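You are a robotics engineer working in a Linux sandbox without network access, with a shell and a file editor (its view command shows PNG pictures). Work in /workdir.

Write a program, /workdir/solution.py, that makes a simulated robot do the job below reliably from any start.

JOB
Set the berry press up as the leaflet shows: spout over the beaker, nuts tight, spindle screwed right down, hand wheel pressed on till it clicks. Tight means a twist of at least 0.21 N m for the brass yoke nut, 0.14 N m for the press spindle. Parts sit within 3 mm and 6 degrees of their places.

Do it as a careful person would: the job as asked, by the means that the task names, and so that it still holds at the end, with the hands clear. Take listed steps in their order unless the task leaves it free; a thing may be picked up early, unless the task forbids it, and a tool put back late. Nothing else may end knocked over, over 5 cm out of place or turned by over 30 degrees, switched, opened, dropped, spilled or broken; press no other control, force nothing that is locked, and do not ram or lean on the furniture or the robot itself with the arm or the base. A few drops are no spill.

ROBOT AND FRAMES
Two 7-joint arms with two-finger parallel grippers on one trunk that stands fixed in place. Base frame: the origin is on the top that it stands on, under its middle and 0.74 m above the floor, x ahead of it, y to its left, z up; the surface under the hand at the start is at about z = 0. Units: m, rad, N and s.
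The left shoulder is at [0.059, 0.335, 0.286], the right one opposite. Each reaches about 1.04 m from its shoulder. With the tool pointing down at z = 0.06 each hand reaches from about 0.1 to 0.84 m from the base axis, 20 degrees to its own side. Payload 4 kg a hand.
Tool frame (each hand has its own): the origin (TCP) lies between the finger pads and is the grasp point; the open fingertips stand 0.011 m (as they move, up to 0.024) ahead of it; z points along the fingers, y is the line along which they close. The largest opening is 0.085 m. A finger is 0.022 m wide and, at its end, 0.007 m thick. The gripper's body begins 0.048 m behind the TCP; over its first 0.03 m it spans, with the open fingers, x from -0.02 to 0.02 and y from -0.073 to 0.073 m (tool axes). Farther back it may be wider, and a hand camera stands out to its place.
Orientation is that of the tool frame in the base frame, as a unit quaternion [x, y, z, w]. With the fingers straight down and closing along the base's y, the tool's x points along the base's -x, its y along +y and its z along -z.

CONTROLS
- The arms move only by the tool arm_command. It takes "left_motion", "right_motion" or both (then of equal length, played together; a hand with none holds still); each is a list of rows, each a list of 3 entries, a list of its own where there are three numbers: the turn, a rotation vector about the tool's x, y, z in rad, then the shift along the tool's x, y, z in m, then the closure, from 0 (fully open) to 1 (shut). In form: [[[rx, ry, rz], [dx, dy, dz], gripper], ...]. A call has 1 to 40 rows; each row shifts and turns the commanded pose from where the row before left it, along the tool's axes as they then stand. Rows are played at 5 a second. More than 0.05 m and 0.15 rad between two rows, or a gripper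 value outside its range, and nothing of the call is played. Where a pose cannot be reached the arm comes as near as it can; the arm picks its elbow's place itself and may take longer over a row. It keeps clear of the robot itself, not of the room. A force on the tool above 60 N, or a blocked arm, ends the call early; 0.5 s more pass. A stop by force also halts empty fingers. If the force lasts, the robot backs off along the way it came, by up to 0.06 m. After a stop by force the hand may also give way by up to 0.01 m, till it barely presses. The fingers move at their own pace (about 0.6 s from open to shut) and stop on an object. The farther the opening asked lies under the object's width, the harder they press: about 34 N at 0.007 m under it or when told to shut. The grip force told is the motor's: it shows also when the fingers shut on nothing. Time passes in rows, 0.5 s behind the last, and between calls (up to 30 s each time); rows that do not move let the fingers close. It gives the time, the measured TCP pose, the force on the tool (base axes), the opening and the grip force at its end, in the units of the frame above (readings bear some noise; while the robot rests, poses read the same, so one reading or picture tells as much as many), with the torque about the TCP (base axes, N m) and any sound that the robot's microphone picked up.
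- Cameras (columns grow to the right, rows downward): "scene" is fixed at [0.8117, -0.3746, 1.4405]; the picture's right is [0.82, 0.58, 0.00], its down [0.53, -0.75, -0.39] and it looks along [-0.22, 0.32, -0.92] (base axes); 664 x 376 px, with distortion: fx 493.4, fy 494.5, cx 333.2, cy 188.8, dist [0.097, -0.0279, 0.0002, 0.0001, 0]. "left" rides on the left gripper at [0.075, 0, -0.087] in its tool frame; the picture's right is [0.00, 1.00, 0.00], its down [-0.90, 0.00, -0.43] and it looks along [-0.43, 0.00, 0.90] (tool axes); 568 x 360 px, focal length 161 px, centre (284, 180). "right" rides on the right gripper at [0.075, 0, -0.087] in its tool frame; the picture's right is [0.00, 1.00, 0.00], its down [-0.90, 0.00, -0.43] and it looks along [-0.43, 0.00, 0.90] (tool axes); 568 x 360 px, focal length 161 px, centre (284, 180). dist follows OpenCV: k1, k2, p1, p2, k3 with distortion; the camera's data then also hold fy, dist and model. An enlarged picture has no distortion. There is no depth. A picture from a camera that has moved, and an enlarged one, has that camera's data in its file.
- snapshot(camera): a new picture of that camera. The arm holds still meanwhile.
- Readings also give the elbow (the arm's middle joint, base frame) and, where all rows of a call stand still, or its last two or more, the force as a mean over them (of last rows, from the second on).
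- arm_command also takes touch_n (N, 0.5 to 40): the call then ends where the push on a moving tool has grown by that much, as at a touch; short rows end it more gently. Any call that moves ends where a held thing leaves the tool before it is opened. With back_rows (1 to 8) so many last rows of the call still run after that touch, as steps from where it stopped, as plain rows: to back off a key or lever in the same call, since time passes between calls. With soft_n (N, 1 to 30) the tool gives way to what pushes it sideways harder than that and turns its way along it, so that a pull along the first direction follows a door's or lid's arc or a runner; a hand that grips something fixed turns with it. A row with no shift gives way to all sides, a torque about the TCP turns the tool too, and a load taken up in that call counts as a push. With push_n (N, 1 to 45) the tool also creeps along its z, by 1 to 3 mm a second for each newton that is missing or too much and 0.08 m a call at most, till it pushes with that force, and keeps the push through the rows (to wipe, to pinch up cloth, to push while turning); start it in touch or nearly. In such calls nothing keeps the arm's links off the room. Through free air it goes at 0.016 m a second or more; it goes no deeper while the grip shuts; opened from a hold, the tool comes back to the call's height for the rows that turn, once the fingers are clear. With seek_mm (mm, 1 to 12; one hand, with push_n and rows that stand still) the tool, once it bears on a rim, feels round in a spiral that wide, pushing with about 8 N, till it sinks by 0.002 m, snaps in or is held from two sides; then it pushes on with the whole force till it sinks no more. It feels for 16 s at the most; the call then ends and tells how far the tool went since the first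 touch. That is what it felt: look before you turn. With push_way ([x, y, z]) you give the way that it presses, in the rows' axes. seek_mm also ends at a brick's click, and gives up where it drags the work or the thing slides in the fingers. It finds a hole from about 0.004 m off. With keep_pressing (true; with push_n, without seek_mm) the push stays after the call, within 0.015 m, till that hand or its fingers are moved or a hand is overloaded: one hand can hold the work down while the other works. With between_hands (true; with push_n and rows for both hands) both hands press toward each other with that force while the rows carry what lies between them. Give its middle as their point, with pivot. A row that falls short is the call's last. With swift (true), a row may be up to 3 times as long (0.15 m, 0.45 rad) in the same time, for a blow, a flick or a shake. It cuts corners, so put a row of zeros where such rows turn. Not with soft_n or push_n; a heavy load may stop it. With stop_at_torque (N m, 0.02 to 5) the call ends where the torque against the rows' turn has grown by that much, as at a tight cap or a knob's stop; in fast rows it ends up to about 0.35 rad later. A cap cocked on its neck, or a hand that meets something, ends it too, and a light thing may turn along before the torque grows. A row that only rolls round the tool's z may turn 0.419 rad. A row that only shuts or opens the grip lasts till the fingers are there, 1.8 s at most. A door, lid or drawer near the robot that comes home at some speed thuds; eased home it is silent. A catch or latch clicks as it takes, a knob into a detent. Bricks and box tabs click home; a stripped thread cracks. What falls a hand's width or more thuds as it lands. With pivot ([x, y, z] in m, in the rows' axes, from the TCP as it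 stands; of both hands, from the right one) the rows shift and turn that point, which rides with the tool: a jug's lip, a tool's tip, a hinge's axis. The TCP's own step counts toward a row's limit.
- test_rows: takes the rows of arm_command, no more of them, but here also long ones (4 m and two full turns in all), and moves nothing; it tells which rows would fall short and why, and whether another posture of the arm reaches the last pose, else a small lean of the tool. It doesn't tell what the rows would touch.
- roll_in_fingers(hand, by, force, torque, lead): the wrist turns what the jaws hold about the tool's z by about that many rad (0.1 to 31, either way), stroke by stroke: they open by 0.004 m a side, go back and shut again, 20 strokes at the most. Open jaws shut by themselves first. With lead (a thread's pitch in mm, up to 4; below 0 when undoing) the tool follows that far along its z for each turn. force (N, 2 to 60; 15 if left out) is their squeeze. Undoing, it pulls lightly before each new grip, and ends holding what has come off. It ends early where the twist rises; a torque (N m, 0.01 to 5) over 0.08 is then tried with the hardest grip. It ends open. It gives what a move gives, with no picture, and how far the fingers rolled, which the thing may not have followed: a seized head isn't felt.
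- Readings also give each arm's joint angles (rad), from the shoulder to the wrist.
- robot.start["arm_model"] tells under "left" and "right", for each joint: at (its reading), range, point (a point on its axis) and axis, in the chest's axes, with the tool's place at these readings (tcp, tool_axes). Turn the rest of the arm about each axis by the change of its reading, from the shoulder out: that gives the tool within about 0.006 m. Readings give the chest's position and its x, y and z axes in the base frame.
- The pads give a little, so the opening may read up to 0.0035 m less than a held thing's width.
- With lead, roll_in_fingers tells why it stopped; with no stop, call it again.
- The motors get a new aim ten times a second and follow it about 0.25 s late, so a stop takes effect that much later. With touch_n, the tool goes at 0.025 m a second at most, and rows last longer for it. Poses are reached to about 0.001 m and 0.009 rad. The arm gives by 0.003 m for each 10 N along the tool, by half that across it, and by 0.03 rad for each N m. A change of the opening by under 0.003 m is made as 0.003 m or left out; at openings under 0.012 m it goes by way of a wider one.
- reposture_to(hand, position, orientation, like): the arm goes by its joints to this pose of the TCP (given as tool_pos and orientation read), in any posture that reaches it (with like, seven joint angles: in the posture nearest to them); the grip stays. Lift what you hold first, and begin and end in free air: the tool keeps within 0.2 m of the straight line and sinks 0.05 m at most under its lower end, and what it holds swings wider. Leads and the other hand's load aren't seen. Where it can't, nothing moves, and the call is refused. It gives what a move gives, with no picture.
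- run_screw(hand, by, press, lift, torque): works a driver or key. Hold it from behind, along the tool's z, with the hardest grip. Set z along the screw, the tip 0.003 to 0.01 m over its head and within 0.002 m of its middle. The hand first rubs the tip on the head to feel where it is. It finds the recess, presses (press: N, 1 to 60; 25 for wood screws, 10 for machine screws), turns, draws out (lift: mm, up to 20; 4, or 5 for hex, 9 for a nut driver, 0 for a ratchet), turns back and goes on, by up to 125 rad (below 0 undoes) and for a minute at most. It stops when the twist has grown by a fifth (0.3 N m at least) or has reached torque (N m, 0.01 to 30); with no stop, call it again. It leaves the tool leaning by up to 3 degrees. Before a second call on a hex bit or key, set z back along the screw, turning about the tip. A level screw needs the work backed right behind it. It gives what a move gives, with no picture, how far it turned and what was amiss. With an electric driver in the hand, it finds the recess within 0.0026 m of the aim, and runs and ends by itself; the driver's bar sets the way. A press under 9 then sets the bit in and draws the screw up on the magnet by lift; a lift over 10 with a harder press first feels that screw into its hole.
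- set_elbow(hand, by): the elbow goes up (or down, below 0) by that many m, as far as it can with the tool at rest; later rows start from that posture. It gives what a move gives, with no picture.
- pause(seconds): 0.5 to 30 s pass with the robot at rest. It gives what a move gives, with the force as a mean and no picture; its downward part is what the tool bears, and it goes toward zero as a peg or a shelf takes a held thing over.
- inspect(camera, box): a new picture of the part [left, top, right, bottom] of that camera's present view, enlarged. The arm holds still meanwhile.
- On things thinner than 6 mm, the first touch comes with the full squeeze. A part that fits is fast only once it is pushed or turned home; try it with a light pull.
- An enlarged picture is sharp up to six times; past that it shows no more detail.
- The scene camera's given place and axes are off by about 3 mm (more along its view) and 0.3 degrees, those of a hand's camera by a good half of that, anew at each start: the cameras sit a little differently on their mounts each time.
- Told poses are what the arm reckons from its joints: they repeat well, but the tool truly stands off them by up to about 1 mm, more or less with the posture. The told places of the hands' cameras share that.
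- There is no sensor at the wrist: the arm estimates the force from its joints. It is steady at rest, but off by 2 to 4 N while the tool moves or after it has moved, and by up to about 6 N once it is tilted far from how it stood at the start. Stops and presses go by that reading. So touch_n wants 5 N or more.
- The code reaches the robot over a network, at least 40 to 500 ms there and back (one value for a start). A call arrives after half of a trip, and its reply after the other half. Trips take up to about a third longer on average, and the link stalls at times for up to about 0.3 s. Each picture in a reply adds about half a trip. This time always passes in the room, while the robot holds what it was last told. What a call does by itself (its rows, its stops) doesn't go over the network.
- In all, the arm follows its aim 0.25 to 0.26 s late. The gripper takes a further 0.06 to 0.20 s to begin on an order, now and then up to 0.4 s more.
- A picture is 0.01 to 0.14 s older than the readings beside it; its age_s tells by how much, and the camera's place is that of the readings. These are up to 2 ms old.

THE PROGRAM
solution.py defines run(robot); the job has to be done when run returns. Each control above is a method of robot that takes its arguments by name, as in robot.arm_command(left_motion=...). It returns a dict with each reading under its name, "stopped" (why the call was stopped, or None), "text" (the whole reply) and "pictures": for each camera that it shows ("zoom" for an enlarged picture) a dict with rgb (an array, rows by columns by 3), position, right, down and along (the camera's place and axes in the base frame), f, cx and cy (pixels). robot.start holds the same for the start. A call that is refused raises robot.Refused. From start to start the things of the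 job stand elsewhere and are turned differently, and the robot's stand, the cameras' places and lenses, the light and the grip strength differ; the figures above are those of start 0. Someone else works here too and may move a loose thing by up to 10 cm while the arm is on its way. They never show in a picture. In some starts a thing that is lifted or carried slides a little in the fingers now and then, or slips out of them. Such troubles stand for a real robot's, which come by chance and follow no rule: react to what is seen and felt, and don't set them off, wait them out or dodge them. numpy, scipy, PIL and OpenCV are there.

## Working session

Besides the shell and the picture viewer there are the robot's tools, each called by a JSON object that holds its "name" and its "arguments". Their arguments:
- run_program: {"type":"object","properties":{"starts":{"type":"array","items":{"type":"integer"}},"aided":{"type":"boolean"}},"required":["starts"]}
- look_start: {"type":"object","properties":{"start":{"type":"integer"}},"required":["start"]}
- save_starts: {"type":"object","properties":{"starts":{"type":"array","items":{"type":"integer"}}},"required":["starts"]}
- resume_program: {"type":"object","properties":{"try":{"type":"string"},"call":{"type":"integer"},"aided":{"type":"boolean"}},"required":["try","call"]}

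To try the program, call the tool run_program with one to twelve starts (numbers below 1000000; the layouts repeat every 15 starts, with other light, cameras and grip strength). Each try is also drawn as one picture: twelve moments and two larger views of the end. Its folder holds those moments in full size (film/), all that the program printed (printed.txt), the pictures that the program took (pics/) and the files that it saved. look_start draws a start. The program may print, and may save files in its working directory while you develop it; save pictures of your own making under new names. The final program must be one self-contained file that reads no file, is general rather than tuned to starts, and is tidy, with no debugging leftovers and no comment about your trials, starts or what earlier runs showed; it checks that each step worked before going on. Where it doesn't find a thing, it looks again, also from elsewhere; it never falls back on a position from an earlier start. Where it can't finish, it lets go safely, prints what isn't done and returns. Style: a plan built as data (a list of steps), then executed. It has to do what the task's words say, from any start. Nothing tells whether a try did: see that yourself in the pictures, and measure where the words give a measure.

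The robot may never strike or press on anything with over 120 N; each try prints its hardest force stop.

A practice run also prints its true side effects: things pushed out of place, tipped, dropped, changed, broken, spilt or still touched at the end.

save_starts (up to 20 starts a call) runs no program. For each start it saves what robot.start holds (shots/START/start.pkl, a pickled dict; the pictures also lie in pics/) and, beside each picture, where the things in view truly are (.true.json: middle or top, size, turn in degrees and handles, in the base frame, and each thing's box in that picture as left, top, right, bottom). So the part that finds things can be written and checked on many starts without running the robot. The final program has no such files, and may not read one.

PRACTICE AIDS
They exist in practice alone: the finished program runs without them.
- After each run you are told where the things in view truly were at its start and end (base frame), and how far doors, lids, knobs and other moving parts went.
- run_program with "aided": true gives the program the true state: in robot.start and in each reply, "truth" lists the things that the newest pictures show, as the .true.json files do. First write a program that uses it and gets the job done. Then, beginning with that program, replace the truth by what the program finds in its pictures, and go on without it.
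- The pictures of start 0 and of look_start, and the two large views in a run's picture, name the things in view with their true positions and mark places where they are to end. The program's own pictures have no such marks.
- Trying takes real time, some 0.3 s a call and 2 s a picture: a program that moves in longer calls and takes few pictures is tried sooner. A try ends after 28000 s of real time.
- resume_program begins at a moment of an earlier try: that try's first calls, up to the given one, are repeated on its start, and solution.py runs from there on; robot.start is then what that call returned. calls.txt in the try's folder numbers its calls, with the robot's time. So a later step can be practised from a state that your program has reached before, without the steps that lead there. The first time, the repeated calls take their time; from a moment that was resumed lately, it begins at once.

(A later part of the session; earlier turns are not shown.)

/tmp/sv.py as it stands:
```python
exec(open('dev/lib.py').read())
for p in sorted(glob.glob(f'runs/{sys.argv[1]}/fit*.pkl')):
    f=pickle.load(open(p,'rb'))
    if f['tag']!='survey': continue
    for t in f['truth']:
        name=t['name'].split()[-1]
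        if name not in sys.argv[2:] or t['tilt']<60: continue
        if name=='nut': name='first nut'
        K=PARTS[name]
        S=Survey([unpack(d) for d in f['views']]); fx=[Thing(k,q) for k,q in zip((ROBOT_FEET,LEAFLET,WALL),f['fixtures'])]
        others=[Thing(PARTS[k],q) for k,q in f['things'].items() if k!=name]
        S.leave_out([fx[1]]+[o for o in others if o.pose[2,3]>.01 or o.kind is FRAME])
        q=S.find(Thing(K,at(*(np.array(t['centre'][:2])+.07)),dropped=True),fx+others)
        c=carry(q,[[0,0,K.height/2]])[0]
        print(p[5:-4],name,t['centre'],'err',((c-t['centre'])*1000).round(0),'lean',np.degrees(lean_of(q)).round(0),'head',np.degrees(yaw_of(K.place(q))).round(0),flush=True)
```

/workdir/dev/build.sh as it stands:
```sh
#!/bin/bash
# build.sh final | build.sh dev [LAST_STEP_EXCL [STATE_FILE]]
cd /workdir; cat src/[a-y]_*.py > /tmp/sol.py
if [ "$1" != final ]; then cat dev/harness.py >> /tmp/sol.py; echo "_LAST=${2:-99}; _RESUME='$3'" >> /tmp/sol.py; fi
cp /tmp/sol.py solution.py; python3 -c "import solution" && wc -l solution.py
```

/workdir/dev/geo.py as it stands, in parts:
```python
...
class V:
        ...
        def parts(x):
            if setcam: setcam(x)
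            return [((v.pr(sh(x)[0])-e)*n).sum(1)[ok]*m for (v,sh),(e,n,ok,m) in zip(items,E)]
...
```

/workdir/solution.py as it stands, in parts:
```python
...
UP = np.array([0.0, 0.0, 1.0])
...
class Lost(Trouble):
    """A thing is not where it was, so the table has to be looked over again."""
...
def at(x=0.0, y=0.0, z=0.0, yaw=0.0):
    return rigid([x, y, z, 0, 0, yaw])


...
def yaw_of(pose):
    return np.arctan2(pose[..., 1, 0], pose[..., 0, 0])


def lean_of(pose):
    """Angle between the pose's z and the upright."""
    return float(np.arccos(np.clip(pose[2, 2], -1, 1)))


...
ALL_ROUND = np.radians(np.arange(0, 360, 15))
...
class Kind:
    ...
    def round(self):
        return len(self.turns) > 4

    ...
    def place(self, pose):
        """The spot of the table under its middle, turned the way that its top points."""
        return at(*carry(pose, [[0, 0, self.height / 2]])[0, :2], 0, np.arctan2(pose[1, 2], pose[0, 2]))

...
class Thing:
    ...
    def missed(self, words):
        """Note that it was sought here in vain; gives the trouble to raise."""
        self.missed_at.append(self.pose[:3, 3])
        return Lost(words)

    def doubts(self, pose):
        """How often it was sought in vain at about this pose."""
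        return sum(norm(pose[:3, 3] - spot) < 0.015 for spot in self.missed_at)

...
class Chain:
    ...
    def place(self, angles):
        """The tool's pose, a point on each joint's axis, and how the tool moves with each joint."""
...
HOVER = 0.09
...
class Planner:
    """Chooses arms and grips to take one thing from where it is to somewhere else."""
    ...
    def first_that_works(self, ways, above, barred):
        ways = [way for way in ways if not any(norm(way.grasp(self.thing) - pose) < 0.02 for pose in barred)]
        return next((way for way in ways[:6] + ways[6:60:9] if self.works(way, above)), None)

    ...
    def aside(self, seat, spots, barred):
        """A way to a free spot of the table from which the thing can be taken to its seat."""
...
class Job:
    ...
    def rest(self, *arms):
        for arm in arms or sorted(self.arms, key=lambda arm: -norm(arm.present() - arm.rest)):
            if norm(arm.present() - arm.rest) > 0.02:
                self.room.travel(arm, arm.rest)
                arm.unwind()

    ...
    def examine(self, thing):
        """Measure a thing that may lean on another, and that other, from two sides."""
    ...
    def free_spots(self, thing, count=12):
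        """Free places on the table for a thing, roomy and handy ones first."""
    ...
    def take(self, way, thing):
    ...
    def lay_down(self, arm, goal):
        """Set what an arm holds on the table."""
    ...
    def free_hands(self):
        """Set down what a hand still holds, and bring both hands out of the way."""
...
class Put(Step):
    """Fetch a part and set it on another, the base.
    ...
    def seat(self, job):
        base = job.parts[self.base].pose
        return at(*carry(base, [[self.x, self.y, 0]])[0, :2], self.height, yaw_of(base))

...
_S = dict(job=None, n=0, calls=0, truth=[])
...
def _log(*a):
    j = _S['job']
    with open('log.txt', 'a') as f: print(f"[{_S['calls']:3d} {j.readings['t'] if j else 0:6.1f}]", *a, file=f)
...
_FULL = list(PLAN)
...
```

```bash
cd /workdir && cat src/e_survey.py; (timeout 560 python3 dev/mc.py 0 6 1 3 > /tmp/mc_plain.txt 2>&1 &) ; ls /tmp/top.py /tmp/sv.py; cat /tmp/top.py; cat dev/lib.py
```

```text
# ---------------------------------------------------------------------------------------------
# Finding things by their colours
# ---------------------------------------------------------------------------------------------

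# Mean and spread of log(red / green), log(green / blue) and log(brightness), less the table's.
COLOURS = {
    "table": ((0.0, 0.005, -0.03), (0.02, 0.04, 0.12)),
    "shade": ((0.005, 0.01, -0.45), (0.03, 0.06, 0.22)),
    "wood": ((0.07, 0.14, -0.08), (0.03, 0.055, 0.16)),
    "brass": ((0.1, 0.45, -0.2), (0.08, 0.16, 0.25)),
    "brown": ((0.27, 0.14, -0.75), (0.09, 0.1, 0.3)),
    "red": ((0.85, -0.05, -0.85), (0.28, 0.1, 0.33)),
    "pale": ((-0.04, -0.14, 0.0), (0.025, 0.055, 0.25)),
    "black": ((-0.02, -0.12, -1.45), (0.05, 0.09, 0.35)),
}
BUFF = np.array([0.085, 0.235, 5.2])
CELL = 0.004


def colour_shares(view):
    """For each pixel, how likely each of COLOURS is; all zero where the hand is in the way."""
    logs = np.log(cv2.GaussianBlur(view.rgb.astype(np.float32), (0, 0), 0.6) + 12)
    tints = np.dstack([logs[..., 0] - logs[..., 1], logs[..., 1] - logs[..., 2], logs.mean(2)])
    ground = carry(inverse(view.camera), grid(np.arange(0.1, 1.0, 0.008), span(0.4, 0.008), [0]))
    samples = view.sample(tints, view.pixels(ground[view.shows(ground)])[None])[0]
    table = BUFF
    for width in (2.5, 1.5, 1, 1, 1):
        weights = np.exp(-0.5 * (((samples - table) / (width * np.array([0.02, 0.025, 0.12]))) ** 2).sum(1))
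        table = (weights @ samples + 1e-3 * table) / (weights.sum() + 1e-3)
    tints -= table.astype(np.float32)
    reddest = np.percentile(tints[..., 0], 99.7)
    tints[..., :2] *= np.clip(1.05 / reddest, 0.9, 1.35) if reddest > 0.55 else 1.0
    plain = np.exp(-0.5 * (((tints - np.float32([0.005, 0.02, -0.05])) / np.float32([0.025, 0.04, 0.15])) ** 2).sum(2))
    sums = cv2.blur(cv2.blur(np.dstack([plain[..., None] * tints, plain]), (61, 61)), (61, 61))
    tints -= sums[..., :3] / (sums[..., 3:] + 0.15)
    odds = np.dstack([(1 + (((tints - np.float32(mean)) / np.float32(spread)) ** 2).sum(2) / 8) ** -5.5
                      / np.prod(spread) ** 0.5 for mean, spread in COLOURS.values()])
    free = cv2.resize(view.shows(view.rays).astype(np.float32), tuple(view.size.tolist()))
    return (odds / odds.sum(2, keepdims=True) * free[..., None]).astype(np.float32)


class Survey:
    """Plans of the table's colours at any height, drawn from several views."""

    def __init__(self, views):
        self.views = views
        self.cells = np.stack(np.meshgrid(np.arange(-0.1, 1.2, CELL), span(0.72, CELL), indexing="ij"), -1)
        self.leave_out([])
        self.shares = [colour_shares(view) for view in views]

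    def leave_out(self, things):
        """From now on, leave out what these things hide."""
        self.plans = {}
        for view in self.views:
            view.screen(things)

    def plan(self, colours, z):
        z = round(z / CELL) * CELL
        if z not in self.plans:
            points = np.dstack([self.cells, np.full(self.cells.shape[:2], z)])
            total = 0.0
            for view, shares in zip(self.views, self.shares):
                seen = carry(inverse(view.camera), points)
                spots, weights = view.pixels(seen), (view.unscreened(seen) / norm(seen, axis=-1)).astype(np.float32)
                total += np.dstack([view.sample(half, spots) for half in np.dsplit(shares, 2)]) * weights[..., None]
            self.plans[z] = total / (total.sum(2, keepdims=True) + 0.3)
        return sum(self.plans[z][..., list(COLOURS).index(name)] for name in colours.split())

    def share(self, colours, points):
        """How much of these colours the table's plane shows at points."""
        cells = np.round((points[..., :2] - self.cells[0, 0]) / CELL).astype(int)
        cells = np.clip(cells, 0, np.array(self.cells.shape[:2]) - 1)
        return self.plan(colours, 0.0)[cells[..., 0], cells[..., 1]]

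    def find_leaflet(self):
        """The leaflet's pose, by its colours and the lines that are printed on it."""
        moves = rigid(lattice(x=span(0.03, 0.005), y=span(0.02, 0.005), rz=span(0.1, 0.025)))
        found = []
        for pose, _ in self.candidates(LEAFLET, [], 12):
            scores = np.zeros(len(moves))
            for view in self.views:
                relative = inverse(view.camera) @ pose
                edges = visible_edges(view, relative, leaflet_edges)
                if len(edges):
                    scores += len(edges) * view.agreement(relative @ moves, edges, 0.002)
            found.append((scores.max(), pose @ moves[scores.argmax()]))
        return max(found, key=lambda pair: pair[0])[1]

    def find_wall(self, leaflet):
        """The wall, by where the table's colour ends behind the leaflet; it is taken to be a little nearer."""
        moves = lattice(y=np.arange(0.11, 0.17, 0.002), rz=span(0.14, 0.005))
        poses, line = leaflet @ rigid(moves), grid(span(0.5, 0.02), [0], [0])
        scores = -0.2 * abs(moves[:, 5]) - 2.0 * abs(moves[:, 1] - 0.125)
        for view, away in itertools.product(self.views, (0.008, 0.02)):
            sides = [carry(inverse(view.camera) @ poses, line + step) for step in ([0, -away, 0], [0, 0, away])]
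            table, wall = (view.sample(view.blueness, view.pixels(points)) for points in sides)
            scores += (np.clip(wall - table, -0.3, 0.3) * view.shows(sides[0]) * view.shows(sides[1])).sum(1)
        return poses[scores.argmax()] @ at(y=-0.005)

    def follow_frame(self, frame):
        """The frame's pose by its edges, round about where it was."""
        views = self.nearest(frame.pose, base_edges)
        trials = lattice(x=span(0.11, 0.007), y=span(0.11, 0.007), rz=span(0.8, 0.07))
        pose, _ = fit_pose(views, skeleton_edges, frame.pose, [0.1, 0.1, 0, 0, 0, 1], trials, None, 0.006)
        return fit_standing(views, Thing(FRAME, pose), 0.003, skeleton_edges, 0.03, sink=0.0)

    def match(self, kind):
        """For each cell, how well the kind's looks fit there at best, and at which yaw."""
        plans = [self.plan(colours, z) for colours, z, _ in kind.looks]
        period = 2 * np.pi / (1 if kind is SPINDLE else len(kind.turns))
        yaws = np.arange(0, period, np.radians(7.5)) if period > 1 else [0.0]
        best, best_yaw = np.zeros((2, *self.cells.shape[:2]))
        for yaw in yaws:
            score = 1.0
            for plan, (_, _, points) in zip(plans, kind.looks):
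                spots = np.round(points @ at(yaw=yaw)[:2, :2].T / CELL).astype(int)
                half = abs(spots).max()
                kernel = np.zeros((2 * half + 1, 2 * half + 1), np.float32)
                np.add.at(kernel, tuple((spots + half).T), 1 / len(spots))
                score = score * (cv2.filter2D(plan, -1, kernel, borderType=cv2.BORDER_CONSTANT) + 0.002)
            best_yaw[score > best] = yaw
            best = np.maximum(best, score)
        return best ** (1 / len(plans)), best_yaw

    def nearest(self, pose, model):
        """The hands' nearest views that show most of a model's edges."""
        views = []
        for view in sorted(self.views, key=lambda view: norm(view.camera[:3, 3] - pose[:3, 3])):
            relative = inverse(view.camera) @ pose
            share = len(visible_edges(view, relative, model)) / len(model(inverse(relative)[:3, 3]))
            if view.tool is not None and share > 0.6:
                views.append(view)
        return views[:4]

    def bear_out(self, thing, toppled):
        """The pose near by at which a thing's edges fit the views best, and how well."""
        kind, pose = thing.kind, thing.pose
        model = {PAN: rim_edges, SPINDLE: spindle_outline}.get(kind, kind.edges)
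        views = self.nearest(pose, model)
        if not views:
            return pose, 0.2
        if kind is SPINDLE:
            pose, support = fit_lying(views, thing, 0.014)
            return pose, max(support, 0.0) * len(views) / (len(views) + 0.3)
        middle = at(*thing.points(model).mean(0))
        steps = span(0.027 if kind is PAN else 0.015, 0.003)
        trials = lattice(x=steps, y=steps, rz=span(0.1 if kind in (FRAME, YOKE, HOLDER) else 0.0, 0.05))
        if toppled:
            pose, score = try_toppled(views, thing, 0.016)[0]
        else:
            pose, score = best_trial(views, model, pose, middle @ rigid(trials) @ inverse(middle) @ pose, 0.001)
        return pose, score / (len(views) + 0.3)

    def candidates(self, kind, others, count):
        """The poses on the table, beside the other things, at which the kind's colours fit best, with their scores."""
        scores, yaws = self.match(kind)
        ground = np.dstack([self.cells, np.full(scores.shape, 0.008)])
        for other in others:
            if {kind, other.kind} != {SPINDLE, HOLDER}:
                scores[other.distance(ground) < 0.005] = 0
        for _ in range(count):
            cell = np.unravel_index(scores.argmax(), scores.shape)
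            pose = at(*self.cells[cell], yaw=yaws[cell])
            yield pose @ LYING if kind is SPINDLE else pose, scores[cell]
            scores[norm(self.cells - self.cells[cell], axis=2) < max(0.028, kind.radius / 5)] = 0

    def find(self, thing, others):
        """The likeliest pose of a thing by colours and edges, rather near to where it was, and not where it was missed."""
        found = []
        for toppled in (False, True) if thing.may_have_toppled() else (False,):
            kind = replace(thing.kind, looks=thing.kind.side_looks) if toppled else thing.kind
            for pose, colours in self.candidates(kind, others, 12):
                pose, edges = self.bear_out(replace(thing, pose=pose), toppled)
                near = 1 + np.exp(-(norm(pose[:2, 3] - thing.pose[:2, 3]) / 0.13) ** 2) / 2
                found.append((colours ** 2 * (edges + 0.15) * near * 0.75 ** thing.doubts(pose), pose))
        return max(found, key=lambda pair: pair[0])[1]


/tmp/sv.py
/tmp/top.py
exec(open('dev/lib.py').read())
import time
def heads(run):
    H={}
    for l in open(f'runs/{run}/log.txt'):
        m=re.search(r'TOPPLE (.*) heading (\S+)',l)
        if m: H[m[1]]=float(m[2])
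    return H
pat=sys.argv[1]; want=sys.argv[2:]
for f in all_fits(pat,lambda f:f['tag']=='fit_toppled' and f['kind'] in want and not (f['caller']=='locate' and len(f['views'])>1)):
    K=KINDS[f['kind']]; run=f['id'].split(':')[0].replace('_','_start'); H=heads(run).get(K.name)
    ts=[t for t in f['truth'] if t['name'].split()[-1]==K.name.split()[-1] and t['tilt']>60]
    if not ts or H is None: continue
    c=np.array(ts[0]['centre'])
    if norm(K.place(f['guess'])[:2,3]-c[:2])>.03: continue
    near=norm(f['views'][0].camera[:3,3]-c)
    search=.016 if len(f['views'])>1 else .008 if near>.19 else .004
    g=f['guess'] if search>.01 else at(c[0]+.001,c[1]-.001,0,yaw_of(K.place(f['guess']))+(np.pi if abs(wrap(yaw_of(K.place(f['guess']))-np.radians(H)))>2 else 0))@K.toppled
    t0=time.time(); p,s=fit_toppled(f['views'],Thing(K,g),search); dt=time.time()-t0
    p2,s2=fit_toppled(f['views'],Thing(K,K.place(p)@at(yaw=np.pi)@K.toppled),.004)
    print(f['id'],K.name,search,'s %.2f flip %.2f'%(s,s2),'err',((carry(p,[[0,0,K.height/2]])[0]-c)*1000).round(1),'head %.0f'%np.degrees(wrap(yaw_of(K.place(p))-np.radians(H))),'%.1fs'%dt)
import sys,pickle,glob,os
src=''.join(open(f).read() for f in sorted(glob.glob('/workdir/src/[a-y]_*.py')))
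open('/tmp/_lib.py','w').write(src)
exec(compile(src,'/tmp/_lib.py','exec'))
np.set_printoptions(precision=4, suppress=True, linewidth=200)
def oldfix(f):
    f=pickle.load(open('/workdir/dev/'+f,'rb')); return LENS@rigid(np.r_[f[:3],-f[3:6]])
def lview(l,lens):
    return View(l[4],l[2]@lens,l[2],l[3])
def overlay(view,pose,model,sc=1,col=(0,255,0),im=None):
    if im is None: im=cv2.resize(view.rgb,None,fx=sc,fy=sc,interpolation=cv2.INTER_CUBIC)[...,::-1].copy()
    rel=inverse(view.camera)@pose
    e=visible_edges(view,rel,model)
    for u,v in (view.pixels(carry(rel,e[:,:3]))+.5)*sc-.5:
        cv2.circle(im,(int(round(u*8)),int(round(v*8))),7,col,-1,cv2.LINE_AA,3)
    return im
def tile(ims,cols,name='/tmp/m.png',sc=1):
    H=max(i.shape[0] for i in ims);W=max(i.shape[1] for i in ims)
    ims=[np.pad(i,((0,H-i.shape[0]),(0,W-i.shape[1]),(0,0))) for i in ims]
    while len(ims)%cols: ims.append(np.zeros_like(ims[0]))
    im=np.vstack([np.hstack(ims[k:k+cols]) for k in range(0,len(ims),cols)])
    if sc!=1: im=cv2.resize(im,None,fx=sc,fy=sc,interpolation=cv2.INTER_AREA)
    cv2.imwrite(name,im)
def unwrap(view,pose,z0,z1,r,res=1e-4):
    eye=(inverse(pose)@view.camera)[:3,3]; s=np.array([-eye[1],eye[0],0]); s/=norm(s)
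    Z,S=np.meshgrid(np.arange(z0,z1,res),np.arange(-r,r,res))
    P=S[...,None]*s+Z[...,None]*UP
    im=view.sample(view.rgb,view.pixels(carry(inverse(view.camera)@pose,P.reshape(-1,3)).reshape(P.shape)))[...,::-1].copy()
    for z in np.arange(np.ceil(z0/.005)*.005,z1,.005): cv2.line(im,(int(round((z-z0)/res)),0),(int(round((z-z0)/res)),8+6*(round(z/.005)%2==0)),(255,0,0),1)
    return im
sys.path.insert(0,'/workdir/dev')
from lay import truth as truth_of
def start_of(n): return pickle.load(open(f'/workdir/shots/{n}/start.pkl','rb'))
def tool_of(st,h):
    P=np.eye(4); P[:3,:3]=Rotation.from_quat(st[h+'_orientation']).as_matrix(); P[:3,3]=st[h+'_tool_pos']; return P
def tpose(T,k):
    t=T[k]; P=at(t['centre'][0],t['centre'][1],0,np.radians(t['yaw']))
    return P@at(y={'frame':0.035,'pan':0.0135}.get(k,0))
def old_views(tag):
    L=pickle.load(open('/workdir/runs/005_start4/log.pkl','rb')); out=[]
    for l in L:
        if l[0]==tag:
            P=np.eye(4); P[:3,3]=l[2][0]; P[:3,:3]=l[2][1]
            out.append(View(l[3],P@oldfix('fix4b.pkl' if l[1][0]=='r' else 'fix4l.pkl'),P,.085))
    return out
def refine(views,make,g0,pose,names=None,reach=.001,yaw=False):
    """make(g)->model; per-view xy offsets with prior"""
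    g=np.array(g0,float); n=len(g); x=np.zeros(n+3+2*len(views)); x[:n]=g
    def rel(x,i): return inverse(views[i].camera)@pose@at(x[n]+x[n+3+2*i],x[n+1]+x[n+4+2*i],0,x[n+2])
    for w in (2,1.5,1,.7,.5):
        F=[];M=[]
        for i,v in enumerate(views):
            eye=inverse(rel(x,i))[:3,3]; e=make(x[:n])(eye); m=v.shows(carry(rel(x,i),e[:,:3])); M.append((eye,m)); F.append(v.find_edges(rel(x,i),e[m],reach*w))
        res=lambda x:np.concatenate([((v.pixels(carry(rel(x,i),make(x[:n])(M[i][0])[M[i][1],:3]))-F[i][0])*F[i][1]).sum(1)*F[i][2] for i,v in enumerate(views)])
        ok=np.concatenate([f[3] for f in F])
        for it in range(3):
            r=res(x); W=ok/(1+(r/(reach*w/4))**2)/(1.5e-4**2)/8
            J=np.array([(res(x+1e-5*e)-r)/1e-5 for e in np.eye(len(x))]).T
            st=np.r_[[.002]*n,.003,.003,.03 if yaw else 1e-6,[.0003]*(2*len(views))]**-2; x0=np.r_[g0,np.zeros(len(x)-n)]
            x-=np.linalg.solve(J.T*W@J+np.diag(st),J.T*W@r+st*(x-x0))
    print('g',np.round(x[:n]*1000,2),'pose',x[n:n+3],'support',(ok&(abs(r)<3e-4)).mean().round(2))
    return x[:n],pose@at(x[n],x[n+1],0,x[n+2])
KINDS={k:v for k,v in list(globals().items()) if isinstance(v,Kind)}
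def unpack(d):
    v=View(dict(rgb=cv2.imdecode(d['png'],1),f=d['focal'][0],fy=d['focal'][1],cx=d['centre'][0]+.5,cy=d['centre'][1]+.5,dist=d['bend']),d['camera'],d['tool'],d['opening'],[Thing(KINDS[k],p) for k,p in d['screens']])
    for k,x in d.get('more',{}).items(): setattr(v,k,x)
    return v
def fit_of(run,n):
    f=pickle.load(open(glob.glob(f'/workdir/runs/{run}*/fit{n:03d}.pkl')[0],'rb')); f['views']=[unpack(d) for d in f['views']]; return f
import re
def all_fits(pattern,want=lambda f:True):
    for p in sorted(glob.glob(f'/workdir/runs/{pattern}/fit*.pkl')):
        f=pickle.load(open(p,'rb'))
        if 'kind' in f and want(f):
            f['views']=[unpack(d) for d in f['views']]; f['id']=p.split('/')[-2].replace('_start','_')+':'+str(int(p[-7:-4])); yield f
def true_pose(f,near=None):
    K=KINDS[f['kind']]; near=f['pose'] if near is None else near; off=[0,{FRAME:-.035,PAN:-.0135}.get(K,0),K.height/2]
    ts=[t for t in f['truth'] if t['name'].split()[-1]==K.name.split()[-1]]
    if not ts: return None
    t=min(ts,key=lambda t:norm(t['centre']-carry(near,[off])[0]))
    if K.round: P=near.copy(); P[:3,3]+=t['centre']-carry(near,[off])[0]; return P
    y=np.radians(t['yaw']); y=yaw_of(near)+wrap((y-yaw_of(near))*len(K.turns))/len(K.turns)
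    return at(*t['centre'],y)@at(*-np.array(off))
```

```bash
cd /workdir && cat > dev/x_topple2.py <<'EOF'


# ---- practice only: lay round parts on their sides, find them again and stand them up on the table
import os
_rng = np.random.default_rng(int.from_bytes(os.urandom(4), 'little'))
def _truth(job, K):
    T = job.arms[0].robot.snapshot(camera='scene').get('truth') or []
    return [(t['centre'], t['tilt']) for t in T if t['name'].split()[-1] == K.name.split()[-1]]
def _do2(step, job):
    thing = job.parts[step.part]; K = thing.kind
    job.rest()
    if _S['step'] not in _S.setdefault('tried', set()):
        _S['tried'].add(_S['step'])
        planner = Planner(job.room, thing); way = None
        for spot in job.free_spots(thing):
            for yaw in _rng.permutation(ALL_ROUND[::2]):
                ways = planner.ways(thing.pose, at(*spot, yaw=yaw) @ K.toppled, False)
                way = ways and planner.first_that_works(ways[:3], HOVER, [])
                if way: break
            if way: break
        if not way: return _log('TOPPLE no way', K.name)
        job.take(way, thing); job.lay_down(way.arm, way.goal); job.rest()
        _log('TOPPLE', K.name, 'heading', np.degrees(yaw_of(K.place(way.goal))).round(0), K.place(way.goal)[:2, 3], _truth(job, K))
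        thing.pose, thing.dropped = at(*(spot[:2] + _rng.uniform(-.07, .07, 2))), True
        raise Lost('practice: toppled')
    if not thing.examined and (lean_of(thing.pose) > 1 or thing.doubts(thing.pose)):
        job.examine(thing)
    way = Planner(job.room, thing).aside(step.seat(job), job.free_spots(thing), job.barred)
    if not way:
        job.barred.clear(); raise thing.missed('no hand can bring it')
    job.take(way, thing); job.lay_down(way.arm, way.goal); job.rest()
    _log('RIGHTED', K.name, _truth(job, K))
Put.do = _do2
_FULL[:] = [_FULL[i] for i in (4, 6, 2)]
ATTEMPTS = 5
def carry_out(step, job, _c=carry_out):
    try: _c(step, job)
    except Trouble as t:
        _log('GAVE UP', step.words); job.free_hands()
EOF
dev/build.sh dev && cat dev/x_topple2.py >> solution.py && python3 -c "import solution"
```

```text
2296 solution.py
```

{"name": "run_program", "arguments": {"starts": [45,46,47,48,49,50], "aided": true}}

```text
start 45: the program ran to its end; ended at 817 s after 468 calls; force stops 0; side effects: none; picture: runs/041_start45/film.png
truly, at the start (base frame, m): berry press frame middle [0.516, -0.018, 0.116], turned -1.0 degrees; juice beaker middle [0.255, -0.109, 0.028], turned -170.0 degrees; juice pan middle [0.214, 0.044, 0.016], turned -167.0 degrees; currant basket middle [0.486, -0.195, 0.038], turned 44.0 degrees; press plate middle [0.645, -0.178, 0.014], turned -62.0 degrees; pressure block middle [0.535, 0.132, 0.015], turned -34.0 degrees; press yoke middle [0.2, 0.251, 0.011], turned 5.0 degrees; brass yoke nut middle [0.361, -0.003, 0.009], turned -129.0 degrees; brass yoke nut middle [0.437, 0.119, 0.009], turned -179.0 degrees; press spindle middle [0.72, 0.146, 0.011], turned -117.0 degrees;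 black hand wheel middle [0.929, 0.08, 0.014], turned -128.0 degrees; press leaflet middle [0.548, 0.319, 0.133], turned 0.0 degrees; spindle holder middle [0.744, 0.039, 0.02], turned 1.0 degrees
truly, at the end (base frame, m): berry press frame middle [0.516, -0.018, 0.116], turned -1.0 degrees; juice beaker middle [0.255, -0.109, 0.028], turned -170.0 degrees; juice pan middle [0.214, 0.044, 0.016], turned -167.0 degrees; currant basket middle [0.501, -0.241, 0.038], turned 38.0 degrees; press plate middle [0.645, -0.178, 0.014], turned -62.0 degrees; pressure block middle [0.457, 0.092, 0.015], turned -22.0 degrees; press yoke middle [0.2, 0.251, 0.011], turned 5.0 degrees; brass yoke nut middle [0.346, -0.063, 0.015], turned 30.0 degrees; brass yoke nut middle [0.35, 0.121, 0.009], turned -163.0 degrees; press spindle middle [0.72, 0.146, 0.011], turned -117.0 degrees; black hand wheel middle [0.929, 0.08, 0.014], turned -128.0 degrees; press leaflet middle [0.548, 0.319, 0.133], turned 0.0 degrees
0   the pressure block slipped out of the fingers
0   the pressure block is not where it was seen
0   the pressure block is not where it was seen
0   no hand can look at the pressure block
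0   the pressure block is not where it was seen
1   practice: toppled
1   the right arm met something on its way: stopped in row 9 (right hand): the force on the tool changed by as much as was asked; the commanded pose now lies on the row's line, as far along as the tool got
2   practice: toppled
2   no hand can bring it

start 46: the program ran to its end; ended at 815 s after 412 calls; force stops 0; side effects: none; picture: runs/041_start46/film.png
truly, at the start (base frame, m): berry press frame middle [0.486, 0.031, 0.116], turned -177.0 degrees; juice beaker middle [0.567, -0.13, 0.028], turned 42.0 degrees; juice pan middle [0.18, -0.139, 0.016], turned -36.0 degrees; currant basket middle [0.517, -0.233, 0.038], turned 87.0 degrees; press plate middle [0.681, -0.274, 0.014], turned 3.0 degrees; pressure block middle [0.741, -0.153, 0.015], turned -91.0 degrees; press yoke middle [0.161, 0.125, 0.011], turned -8.0 degrees; brass yoke nut middle [0.372, -0.122, 0.009], turned -55.0 degrees; brass yoke nut middle [0.334, 0.037, 0.009], turned -179.0 degrees; press spindle middle [0.728, 0.094, 0.015], turned 176.0 degrees; black hand wheel middle [0.918, 0.1, 0.014], turned -165.0 degrees; press leaflet middle [0.51, 0.308, 0.133], turned 0.0 degrees; spindle holder middle [0.728, 0.041, 0.02], turned 25.0 degrees
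truly, at the end (base frame, m): berry press frame middle [0.486, 0.031, 0.116], turned -177.0 degrees; juice beaker middle [0.567, -0.13, 0.028], turned 42.0 degrees; juice pan middle [0.18, -0.139, 0.016], turned -36.0 degrees; currant basket middle [0.471, -0.241, 0.038], turned 79.0 degrees; press plate middle [0.681, -0.274, 0.014], turned 3.0 degrees; pressure block middle [0.411, -0.359, 0.015], turned 152.0 degrees; press yoke middle [0.161, 0.125, 0.011], turned -8.0 degrees; brass yoke nut middle [0.347, -0.151, 0.015], turned -1.0 degrees; brass yoke nut middle [0.334, 0.037, 0.009], turned -179.0 degrees; press spindle middle [0.728, 0.094, 0.015], turned 176.0 degrees; black hand wheel middle [0.918, 0.1, 0.014], turned -165.0 degrees; press leaflet middle [0.51, 0.308, 0.133], turned 0.0 degrees
0   practice: toppled
1   practice: toppled
1   no hand can bring it
1   the nut is not where it was seen
1   no hand can bring it
1   no hand can bring it
2   practice: toppled

start 47: the program ran to its end; ended at 640 s after 365 calls; force stops 0; side effects: none; picture: runs/041_start47/film.png
truly, at the start (base frame, m): berry press frame middle [0.464, 0.054, 0.116], turned -174.0 degrees; juice beaker middle [0.714, 0.082, 0.028], turned -34.0 degrees; juice pan middle [0.859, -0.075, 0.016], turned -172.0 degrees; currant basket middle [0.384, 0.222, 0.038], turned 111.0 degrees; press plate middle [0.068, 0.106, 0.014], turned -86.0 degrees; pressure block middle [0.175, 0.025, 0.015], turned -43.0 degrees; press yoke middle [0.58, -0.116, 0.011], turned 2.0 degrees; brass yoke nut middle [0.634, 0.106, 0.009], turned 5.0 degrees; brass yoke nut middle [0.667, 0.008, 0.009], turned 60.0 degrees; press spindle middle [0.261, -0.006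, 0.011], turned 150.0 degrees; black hand wheel middle [0.162, -0.189, 0.014], turned 83.0 degrees; press leaflet middle [0.498, -0.3, 0.133], turned -179.0 degrees; spindle holder middle [0.32, -0.1, 0.02], turned 180.0 degrees
truly, at the end (base frame, m): berry press frame middle [0.464, 0.054, 0.116], turned -174.0 degrees; juice beaker middle [0.714, 0.082, 0.028], turned -34.0 degrees; juice pan middle [0.859, -0.075, 0.016], turned -172.0 degrees; currant basket middle [0.379, 0.271, 0.038], turned 134.0 degrees; press plate middle [0.068, 0.106, 0.014], turned -86.0 degrees; pressure block middle [0.261, 0.151, 0.015], turned -89.0 degrees; press yoke middle [0.58, -0.116, 0.011], turned 2.0 degrees; brass yoke nut middle [0.53, 0.3, 0.009], turned -5.0 degrees; brass yoke nut middle [0.667, 0.008, 0.009], turned 60.0 degrees; press spindle middle [0.261, -0.006, 0.011], turned 150.0 degrees; black hand wheel middle [0.162, -0.189, 0.014], turned 83.0 degrees; press leaflet middle [0.498, -0.3, 0.133], turned -179.0 degrees; spindle holder middle [0.32, -0.1, 0.02], turned 180.0 degrees
0   the pressure block is not where it was seen
1   practice: toppled
1   the nut is not where it was seen
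2   practice: toppled
2   no hand can bring it

start 48: the program ran to its end; ended at 624 s after 339 calls; force stops 0; side effects: none; picture: runs/041_start48/film.png
truly, at the start (base frame, m): berry press frame middle [0.59, 0.015, 0.116], turned 180.0 degrees; juice beaker middle [0.817, 0.038, 0.028], turned -162.0 degrees; juice pan middle [0.938, -0.008, 0.016], turned -11.0 degrees; currant basket middle [0.373, 0.063, 0.038], turned -84.0 degrees; press plate middle [0.501, 0.185, 0.014], turned 106.0 degrees; pressure block middle [0.28, 0.121, 0.015], turned 76.0 degrees; press yoke middle [0.597, -0.157, 0.011], turned -160.0 degrees; brass yoke nut middle [0.722, 0.092, 0.009], turned 6.0 degrees; brass yoke nut middle [0.761, -0.136, 0.009], turned 107.0 degrees; press spindle middle [0.385, -0.159, 0.011], turned 94.0 degrees; black hand wheel middle [0.266, -0.188, 0.014], turned 91.0 degrees; press leaflet middle [0.59, -0.321, 0.133], turned 179.0 degrees; spindle holder middle [0.42, -0.1, 0.02], turned 180.0 degrees
truly, at the end (base frame, m): berry press frame middle [0.59, 0.015, 0.116], turned 180.0 degrees; juice beaker middle [0.817, 0.038, 0.028], turned -162.0 degrees; juice pan middle [0.938, -0.008, 0.016], turned -11.0 degrees; currant basket middle [0.291, -0.001, 0.038], turned -54.0 degrees; press plate middle [0.501, 0.185, 0.014], turned 106.0 degrees; pressure block middle [0.229, 0.12, 0.015], turned -76.0 degrees; press yoke middle [0.597, -0.157, 0.011], turned -160.0 degrees; brass yoke nut middle [0.722, 0.092, 0.009], turned 6.0 degrees; brass yoke nut middle [0.591, 0.329, 0.009], turned 116.0 degrees; press spindle middle [0.385, -0.159, 0.011], turned 94.0 degrees; black hand wheel middle [0.266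, -0.188, 0.014], turned 91.0 degrees; press leaflet middle [0.59, -0.321, 0.133], turned 179.0 degrees; spindle holder middle [0.42, -0.1, 0.02], turned 180.0 degrees
0   practice: toppled
1   practice: toppled
1   the nut is not where it was seen
2   practice: toppled

start 49: the program ran to its end; ended at 727 s after 425 calls; force stops 0; side effects: none; picture: runs/041_start49/film.png
truly, at the start (base frame, m): berry press frame middle [0.427, -0.058, 0.116], turned -101.0 degrees; juice beaker middle [0.205, -0.002, 0.028], turned -65.0 degrees; juice pan middle [0.354, 0.276, 0.016], turned -102.0 degrees; currant basket middle [0.189, -0.197, 0.038], turned -137.0 degrees; press plate middle [0.212, -0.347, 0.014], turned -143.0 degrees; pressure block middle [0.393, -0.366, 0.015], turned -90.0 degrees; press yoke middle [0.603, 0.257, 0.011], turned 117.0 degrees; brass yoke nut middle [0.289, 0.041, 0.009], turned 95.0 degrees; brass yoke nut middle [0.443, 0.122, 0.009], turned -39.0 degrees; press spindle middle [0.488, -0.263, 0.015], turned -44.0 degrees; black hand wheel middle [0.534, -0.4, 0.014], turned -83.0 degrees; spindle holder middle [0.45, -0.23, 0.02], turned -90.0 degrees; press leaflet middle [0.669, -0.093, 0.133], turned -88.0 degrees
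truly, at the end (base frame, m): 
0   the pressure block slipped out of the fingers
0   the pressure block is not where it was seen
0   the pressure block is not where it was seen
1   practice: toppled
2   practice: toppled
2   the basket is not where it was seen
2   the basket is not where it was seen
2   the basket is not where it was seen
2   the basket is not where it was seen

start 50: the program ran to its end; ended at 572 s after 311 calls; force stops 0; side effects: none; picture: runs/041_start50/film.png
truly, at the start (base frame, m): berry press frame middle [0.49, -0.045, 0.116], turned -3.0 degrees; juice beaker middle [0.387, -0.198, 0.028], turned 132.0 degrees; juice pan middle [0.217, 0.038, 0.016], turned 175.0 degrees; currant basket middle [0.718, -0.102, 0.038], turned -85.0 degrees; press plate middle [0.749, -0.224, 0.014], turned -144.0 degrees; pressure block middle [0.556, 0.12, 0.015], turned 71.0 degrees; press yoke middle [0.275, 0.151, 0.011], turned -3.0 degrees; brass yoke nut middle [0.342, 0.002, 0.009], turned 111.0 degrees; brass yoke nut middle [0.411, 0.121, 0.009], turned 71.0 degrees; press spindle middle [0.716, -0.011, 0.01], turned -95.0 degrees; black hand wheel middle [0.796, 0.124, 0.014], turned -162.0 degrees; press leaflet middle [0.44, 0.311, 0.133], turned 2.0 degrees; spindle holder middle [0.68, 0.1, 0.02], turned 0.0 degrees
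truly, at the end (base frame, m): berry press frame middle [0.49, -0.045, 0.116], turned -3.0 degrees; juice beaker middle [0.387, -0.198, 0.028], turned 132.0 degrees; juice pan middle [0.217, 0.038, 0.016], turned 175.0 degrees; currant basket middle [0.231, -0.274, 0.038], turned 170.0 degrees; press plate middle [0.749, -0.224, 0.014], turned -144.0 degrees; pressure block middle [0.529, -0.299, 0.015], turned -88.0 degrees; press yoke middle [0.275, 0.151, 0.011], turned -3.0 degrees; brass yoke nut middle [0.319, -0.089, 0.009], turned 7.0 degrees; brass yoke nut middle [0.411, 0.121, 0.009], turned 71.0 degrees; press spindle middle [0.716, -0.011, 0.01], turned -95.0 degrees; black hand wheel middle [0.796, 0.124, 0.014], turned -162.0 degrees; press leaflet middle [0.44, 0.311, 0.133], turned 2.0 degrees
0   the pressure block slipped out of the fingers
0   the pressure block is not where it was seen
1   the left arm met something on its way: stopped in row 21 (left hand): the arm was blocked (upper arm on something outside); the commanded pose is now the measured one
2   practice: toppled
```

```bash
cd /workdir; cat /tmp/mc_plain.txt; for s in 45 46 47 48 49 50; do echo == $s; grep -E "TOPPLE|RIGHTED|GAVE|PRINT|  at " runs/041_start$s/log.txt | cut -c1-210; done
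```

```text
0 0 10s 0:the beaker does not go into its place<carry_out 0:FAILED 10 attempts failed<trial
6 6 10s 0:the beaker does not go into its place<carry_out 0:FAILED 10 attempts failed<trial
1 1 10s 0:the beaker does not go into its place<carry_out 0:FAILED 10 attempts failed<trial
3 3 8s 1:the juice pan does not go into its place<carry_out 1:FAILED 10 attempts failed<trial
== 45
[ 45   88.7] PRINT   the pressure block slipped out of the fingers
[ 45   88.7]   at call < play < follow < travel < lay_down < carry_out r [ 0.448  0.096  0.153  0.001 -0.687 -0.374] q [ 1.02  0.79 -0.27  1.47  0.98  1.17 -2.13]
[ 92  166.4] PRINT   the pressure block is not where it was seen
[ 92  166.4]   at locate < examine < carry_out
[135  240.9] PRINT   the pressure block is not where it was seen
[135  240.9]   at locate < examine < carry_out
[170  286.4] PRINT   no hand can look at the pressure block
[170  286.4]   at examine < carry_out
[206  359.0] PRINT   the pressure block is not where it was seen
[206  359.0]   at locate < examine < carry_out
[206  359.0] GAVE UP set the block on the plate
[206  359.0] PRINT done: set the block on the plate
[230  412.8] TOPPLE nut heading 120.0 [ 0.35 -0.06] [([0.346, -0.063, 0.015], 90), ([0.437, 0.119, 0.009], 0)]
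[230  412.8] PRINT   practice: toppled
[230  412.8]   at carry_out
[271  486.1] PRINT   the right arm met something on its way: stopped in row 9 (right hand): the force on the tool changed by as much as was asked; the commanded pose now lies on the row's line, as far along as 
[271  486.1]   at follow < glide < take < carry_out r [ 0.439  0.124  0.044 -0.005 -0.016  1.321] q [ 0.64  0.98 -0.48  1.28  0.47  0.97  0.13]
[335  596.6] RIGHTED nut [([0.346, -0.063, 0.015], 90), ([0.35, 0.121, 0.009], 0)]
[335  596.6] PRINT done: start the first nut
[357  634.9] TOPPLE basket heading -150.0 [ 0.53 -0.3 ] [([0.53, -0.299, 0.042], 90)]
[357  634.9] PRINT   practice: toppled
[357  634.9]   at carry_out
[401  704.5] PRINT   no hand can bring it
[401  704.5]   at carry_out
[467  817.1] RIGHTED basket [([0.501, -0.241, 0.038], 0)]
[467  817.1] PRINT done: set the basket in the pan
== 46
[ 54  123.3] TOPPLE pressure block heading -150.0 [ 0.56 -0.36] [([0.558, -0.36, 0.019], 90)]
[ 54  123.3] PRINT   practice: toppled
[ 54  123.3]   at carry_out
[124  248.5] RIGHTED pressure block [([0.411, -0.359, 0.015], 0)]
[124  248.5] PRINT done: set the block on the plate
[146  290.5] TOPPLE nut heading 90.0 [ 0.35 -0.15] [([0.347, -0.151, 0.015], 90), ([0.334, 0.037, 0.009], 0)]
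[146  290.5] PRINT   practice: toppled
[146  290.5]   at carry_out
[193  375.8] PRINT   no hand can bring it
[193  375.8]   at carry_out
[232  465.5] PRINT   the nut is not where it was seen
[232  465.5]   at locate < take < carry_out l [ 0.348 -0.148  0.117 -0.004  0.002 -1.04 ] q [ 1.02  0.76 -0.02  1.36  0.01  1.02  0.01]
[280  551.0] PRINT   no hand can bring it
[280  551.0]   at carry_out
[323  644.2] PRINT   no hand can bring it
[323  644.2]   at carry_out
[323  644.2] GAVE UP start the first nut
[323  644.2] PRINT done: start the first nut
[346  701.7] TOPPLE basket heading 150.0 [ 0.53 -0.27] [([0.53, -0.272, 0.042], 90)]
[346  701.7] PRINT   practice: toppled
[346  701.7]   at carry_out
[411  814.0] RIGHTED basket [([0.471, -0.241, 0.038], 0)]
[411  814.0] PRINT done: set the basket in the pan
== 47
[ 38   77.3] PRINT   the pressure block is not where it was seen
[ 38   77.3]   at locate < take < carry_out l [ 0.181  0.001  0.07   0.001  0.525 -1.306] q [ 0.97  0.86 -0.45  1.63  0.32  1.27 -0.25]
[103  193.9] RIGHTED pressure block [([0.261, 0.151, 0.015], 0)]
[103  193.9] PRINT done: set the block on the plate
[125  234.2] TOPPLE nut heading 60.0 [0.53 0.24] [([0.531, 0.239, 0.015], 90), ([0.667, 0.008, 0.009], 0)]
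[125  234.2] PRINT   practice: toppled
[125  234.2]   at carry_out
[163  297.1] PRINT   the nut is not where it was seen
[163  297.1]   at locate < take < carry_out l [ 0.532  0.236  0.118 -0.     0.002 -0.265] q [ 0.27  0.61  0.11  1.66 -0.09  0.87  0.14]
[229  407.3] RIGHTED nut [([0.53, 0.3, 0.009], 0), ([0.667, 0.008, 0.009], 0)]
[229  407.3] PRINT done: start the first nut
[252  450.3] TOPPLE basket heading 0.0 [0.38 0.27] [([0.382, 0.265, 0.042], 90)]
[252  450.3] PRINT   practice: toppled
[252  450.3]   at carry_out
[296  523.0] PRINT   no hand can bring it
[296  523.0]   at carry_out
[364  639.2] RIGHTED basket [([0.379, 0.271, 0.038], 0)]
[364  639.2] PRINT done: set the basket in the pan
== 48
[ 54  111.4] TOPPLE pressure block heading 30.0 [0.23 0.12] [([0.227, 0.119, 0.019], 90)]
[ 54  111.4] PRINT   practice: toppled
[ 54  111.4]   at carry_out
[122  236.5] RIGHTED pressure block [([0.229, 0.12, 0.015], 0)]
[122  236.5] PRINT done: set the block on the plate
[144  280.3] TOPPLE nut heading -60.0 [0.53 0.33] [([0.722, 0.092, 0.009], 0), ([0.532, 0.331, 0.015], 90)]
[144  280.3] PRINT   practice: toppled
[144  280.3]   at carry_out
[182  339.0] PRINT   the nut is not where it was seen
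[182  339.0]   at locate < take < carry_out l [0.531 0.328 0.118 0.    0.006 0.004] q [-0.06  0.6  -0.09  1.69  0.07  0.86 -0.06]
[250  451.3] RIGHTED nut [([0.722, 0.092, 0.009], 0), ([0.591, 0.329, 0.009], 0)]
[250  451.3] PRINT done: start the first nut
[272  496.0] TOPPLE basket heading 120.0 [0.35 0.06] [([0.347, 0.059, 0.042], 90)]
[272  496.0] PRINT   practice: toppled
[272  496.0]   at carry_out
[338  623.8] RIGHTED basket [([0.291, -0.001, 0.038], 0)]
[338  623.8] PRINT done: set the basket in the pan
== 49
[ 38   83.5] PRINT   the pressure block slipped out of the fingers
[ 38   83.5]   at call < play < follow < travel < lay_down < carry_out r [ 0.488 -0.509  0.122 -0.001  0.255 -0.147] q [ 0.02  0.81  0.69  1.46 -0.4   1.29  0.58]
[ 79  144.2] PRINT   the pressure block is not where it was seen
[ 79  144.2]   at locate < examine < carry_out
[115  201.5] PRINT   the pressure block is not where it was seen
[115  201.5]   at locate < examine < carry_out
[169  283.4] RIGHTED pressure block []
[169  283.4] PRINT done: set the block on the plate
[191  324.8] TOPPLE nut heading 90.0 [0.47 0.15] []
[191  324.8] PRINT   practice: toppled
[191  324.8]   at carry_out
[253  435.6] RIGHTED nut []
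[253  435.6] PRINT done: start the first nut
[275  476.7] TOPPLE basket heading -60.0 [ 0.2  -0.15] []
[275  476.7] PRINT   practice: toppled
[275  476.7]   at carry_out
[312  539.2] PRINT   the basket is not where it was seen
[312  539.2]   at locate < examine < carry_out
[347  597.8] PRINT   the basket is not where it was seen
[347  597.8]   at locate < examine < carry_out
[384  658.6] PRINT   the basket is not where it was seen
[384  658.6]   at locate < take < carry_out r [ 0.286 -0.24   0.104  0.316  1.015 -0.867] q [-0.14  0.89  0.43  2.14 -0.81  1.41  0.43]
[424  725.5] PRINT   the basket is not where it was seen
[424  725.5]   at locate < examine < carry_out
[424  725.5] GAVE UP set the basket in the pan
[424  725.5] PRINT done: set the basket in the pan
== 50
[ 48  112.7] PRINT   the pressure block slipped out of the fingers
[ 48  112.7]   at call < play < follow < travel < lay_down < carry_out r [ 0.511 -0.23   0.174 -0.006 -0.666 -0.522] q [ 1.08  0.45  0.65  2.13  0.83  0.42 -1.79]
[ 96  192.6] PRINT   the pressure block is not where it was seen
[ 96  192.6]   at locate < examine < carry_out
[161  301.5] RIGHTED pressure block [([0.529, -0.299, 0.015], 180)]
[161  301.5] PRINT done: set the block on the plate
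[164  311.0] PRINT   the left arm met something on its way: stopped in row 21 (left hand): the arm was blocked (upper arm on something outside); the commanded pose is now the measured one
[164  311.0]   at follow < travel < hover < take < carry_out l [ 0.373  0.042  0.143  0.032 -0.625 -1.537] q [-0.22  0.54 -0.75  2.22 -0.78  0.26  1.87]
[223  416.7] RIGHTED nut [([0.319, -0.089, 0.009], 0), ([0.411, 0.121, 0.009], 0)]
[223  416.7] PRINT done: start the first nut
[245  455.0] TOPPLE basket heading 0.0 [ 0.2  -0.15] [([0.201, -0.15, 0.042], 90)]
[245  455.0] PRINT   practice: toppled
[245  455.0]   at carry_out
[310  571.0] RIGHTED basket [([0.231, -0.274, 0.038], 0)]
[310  571.0] PRINT done: set the basket in the pan
```

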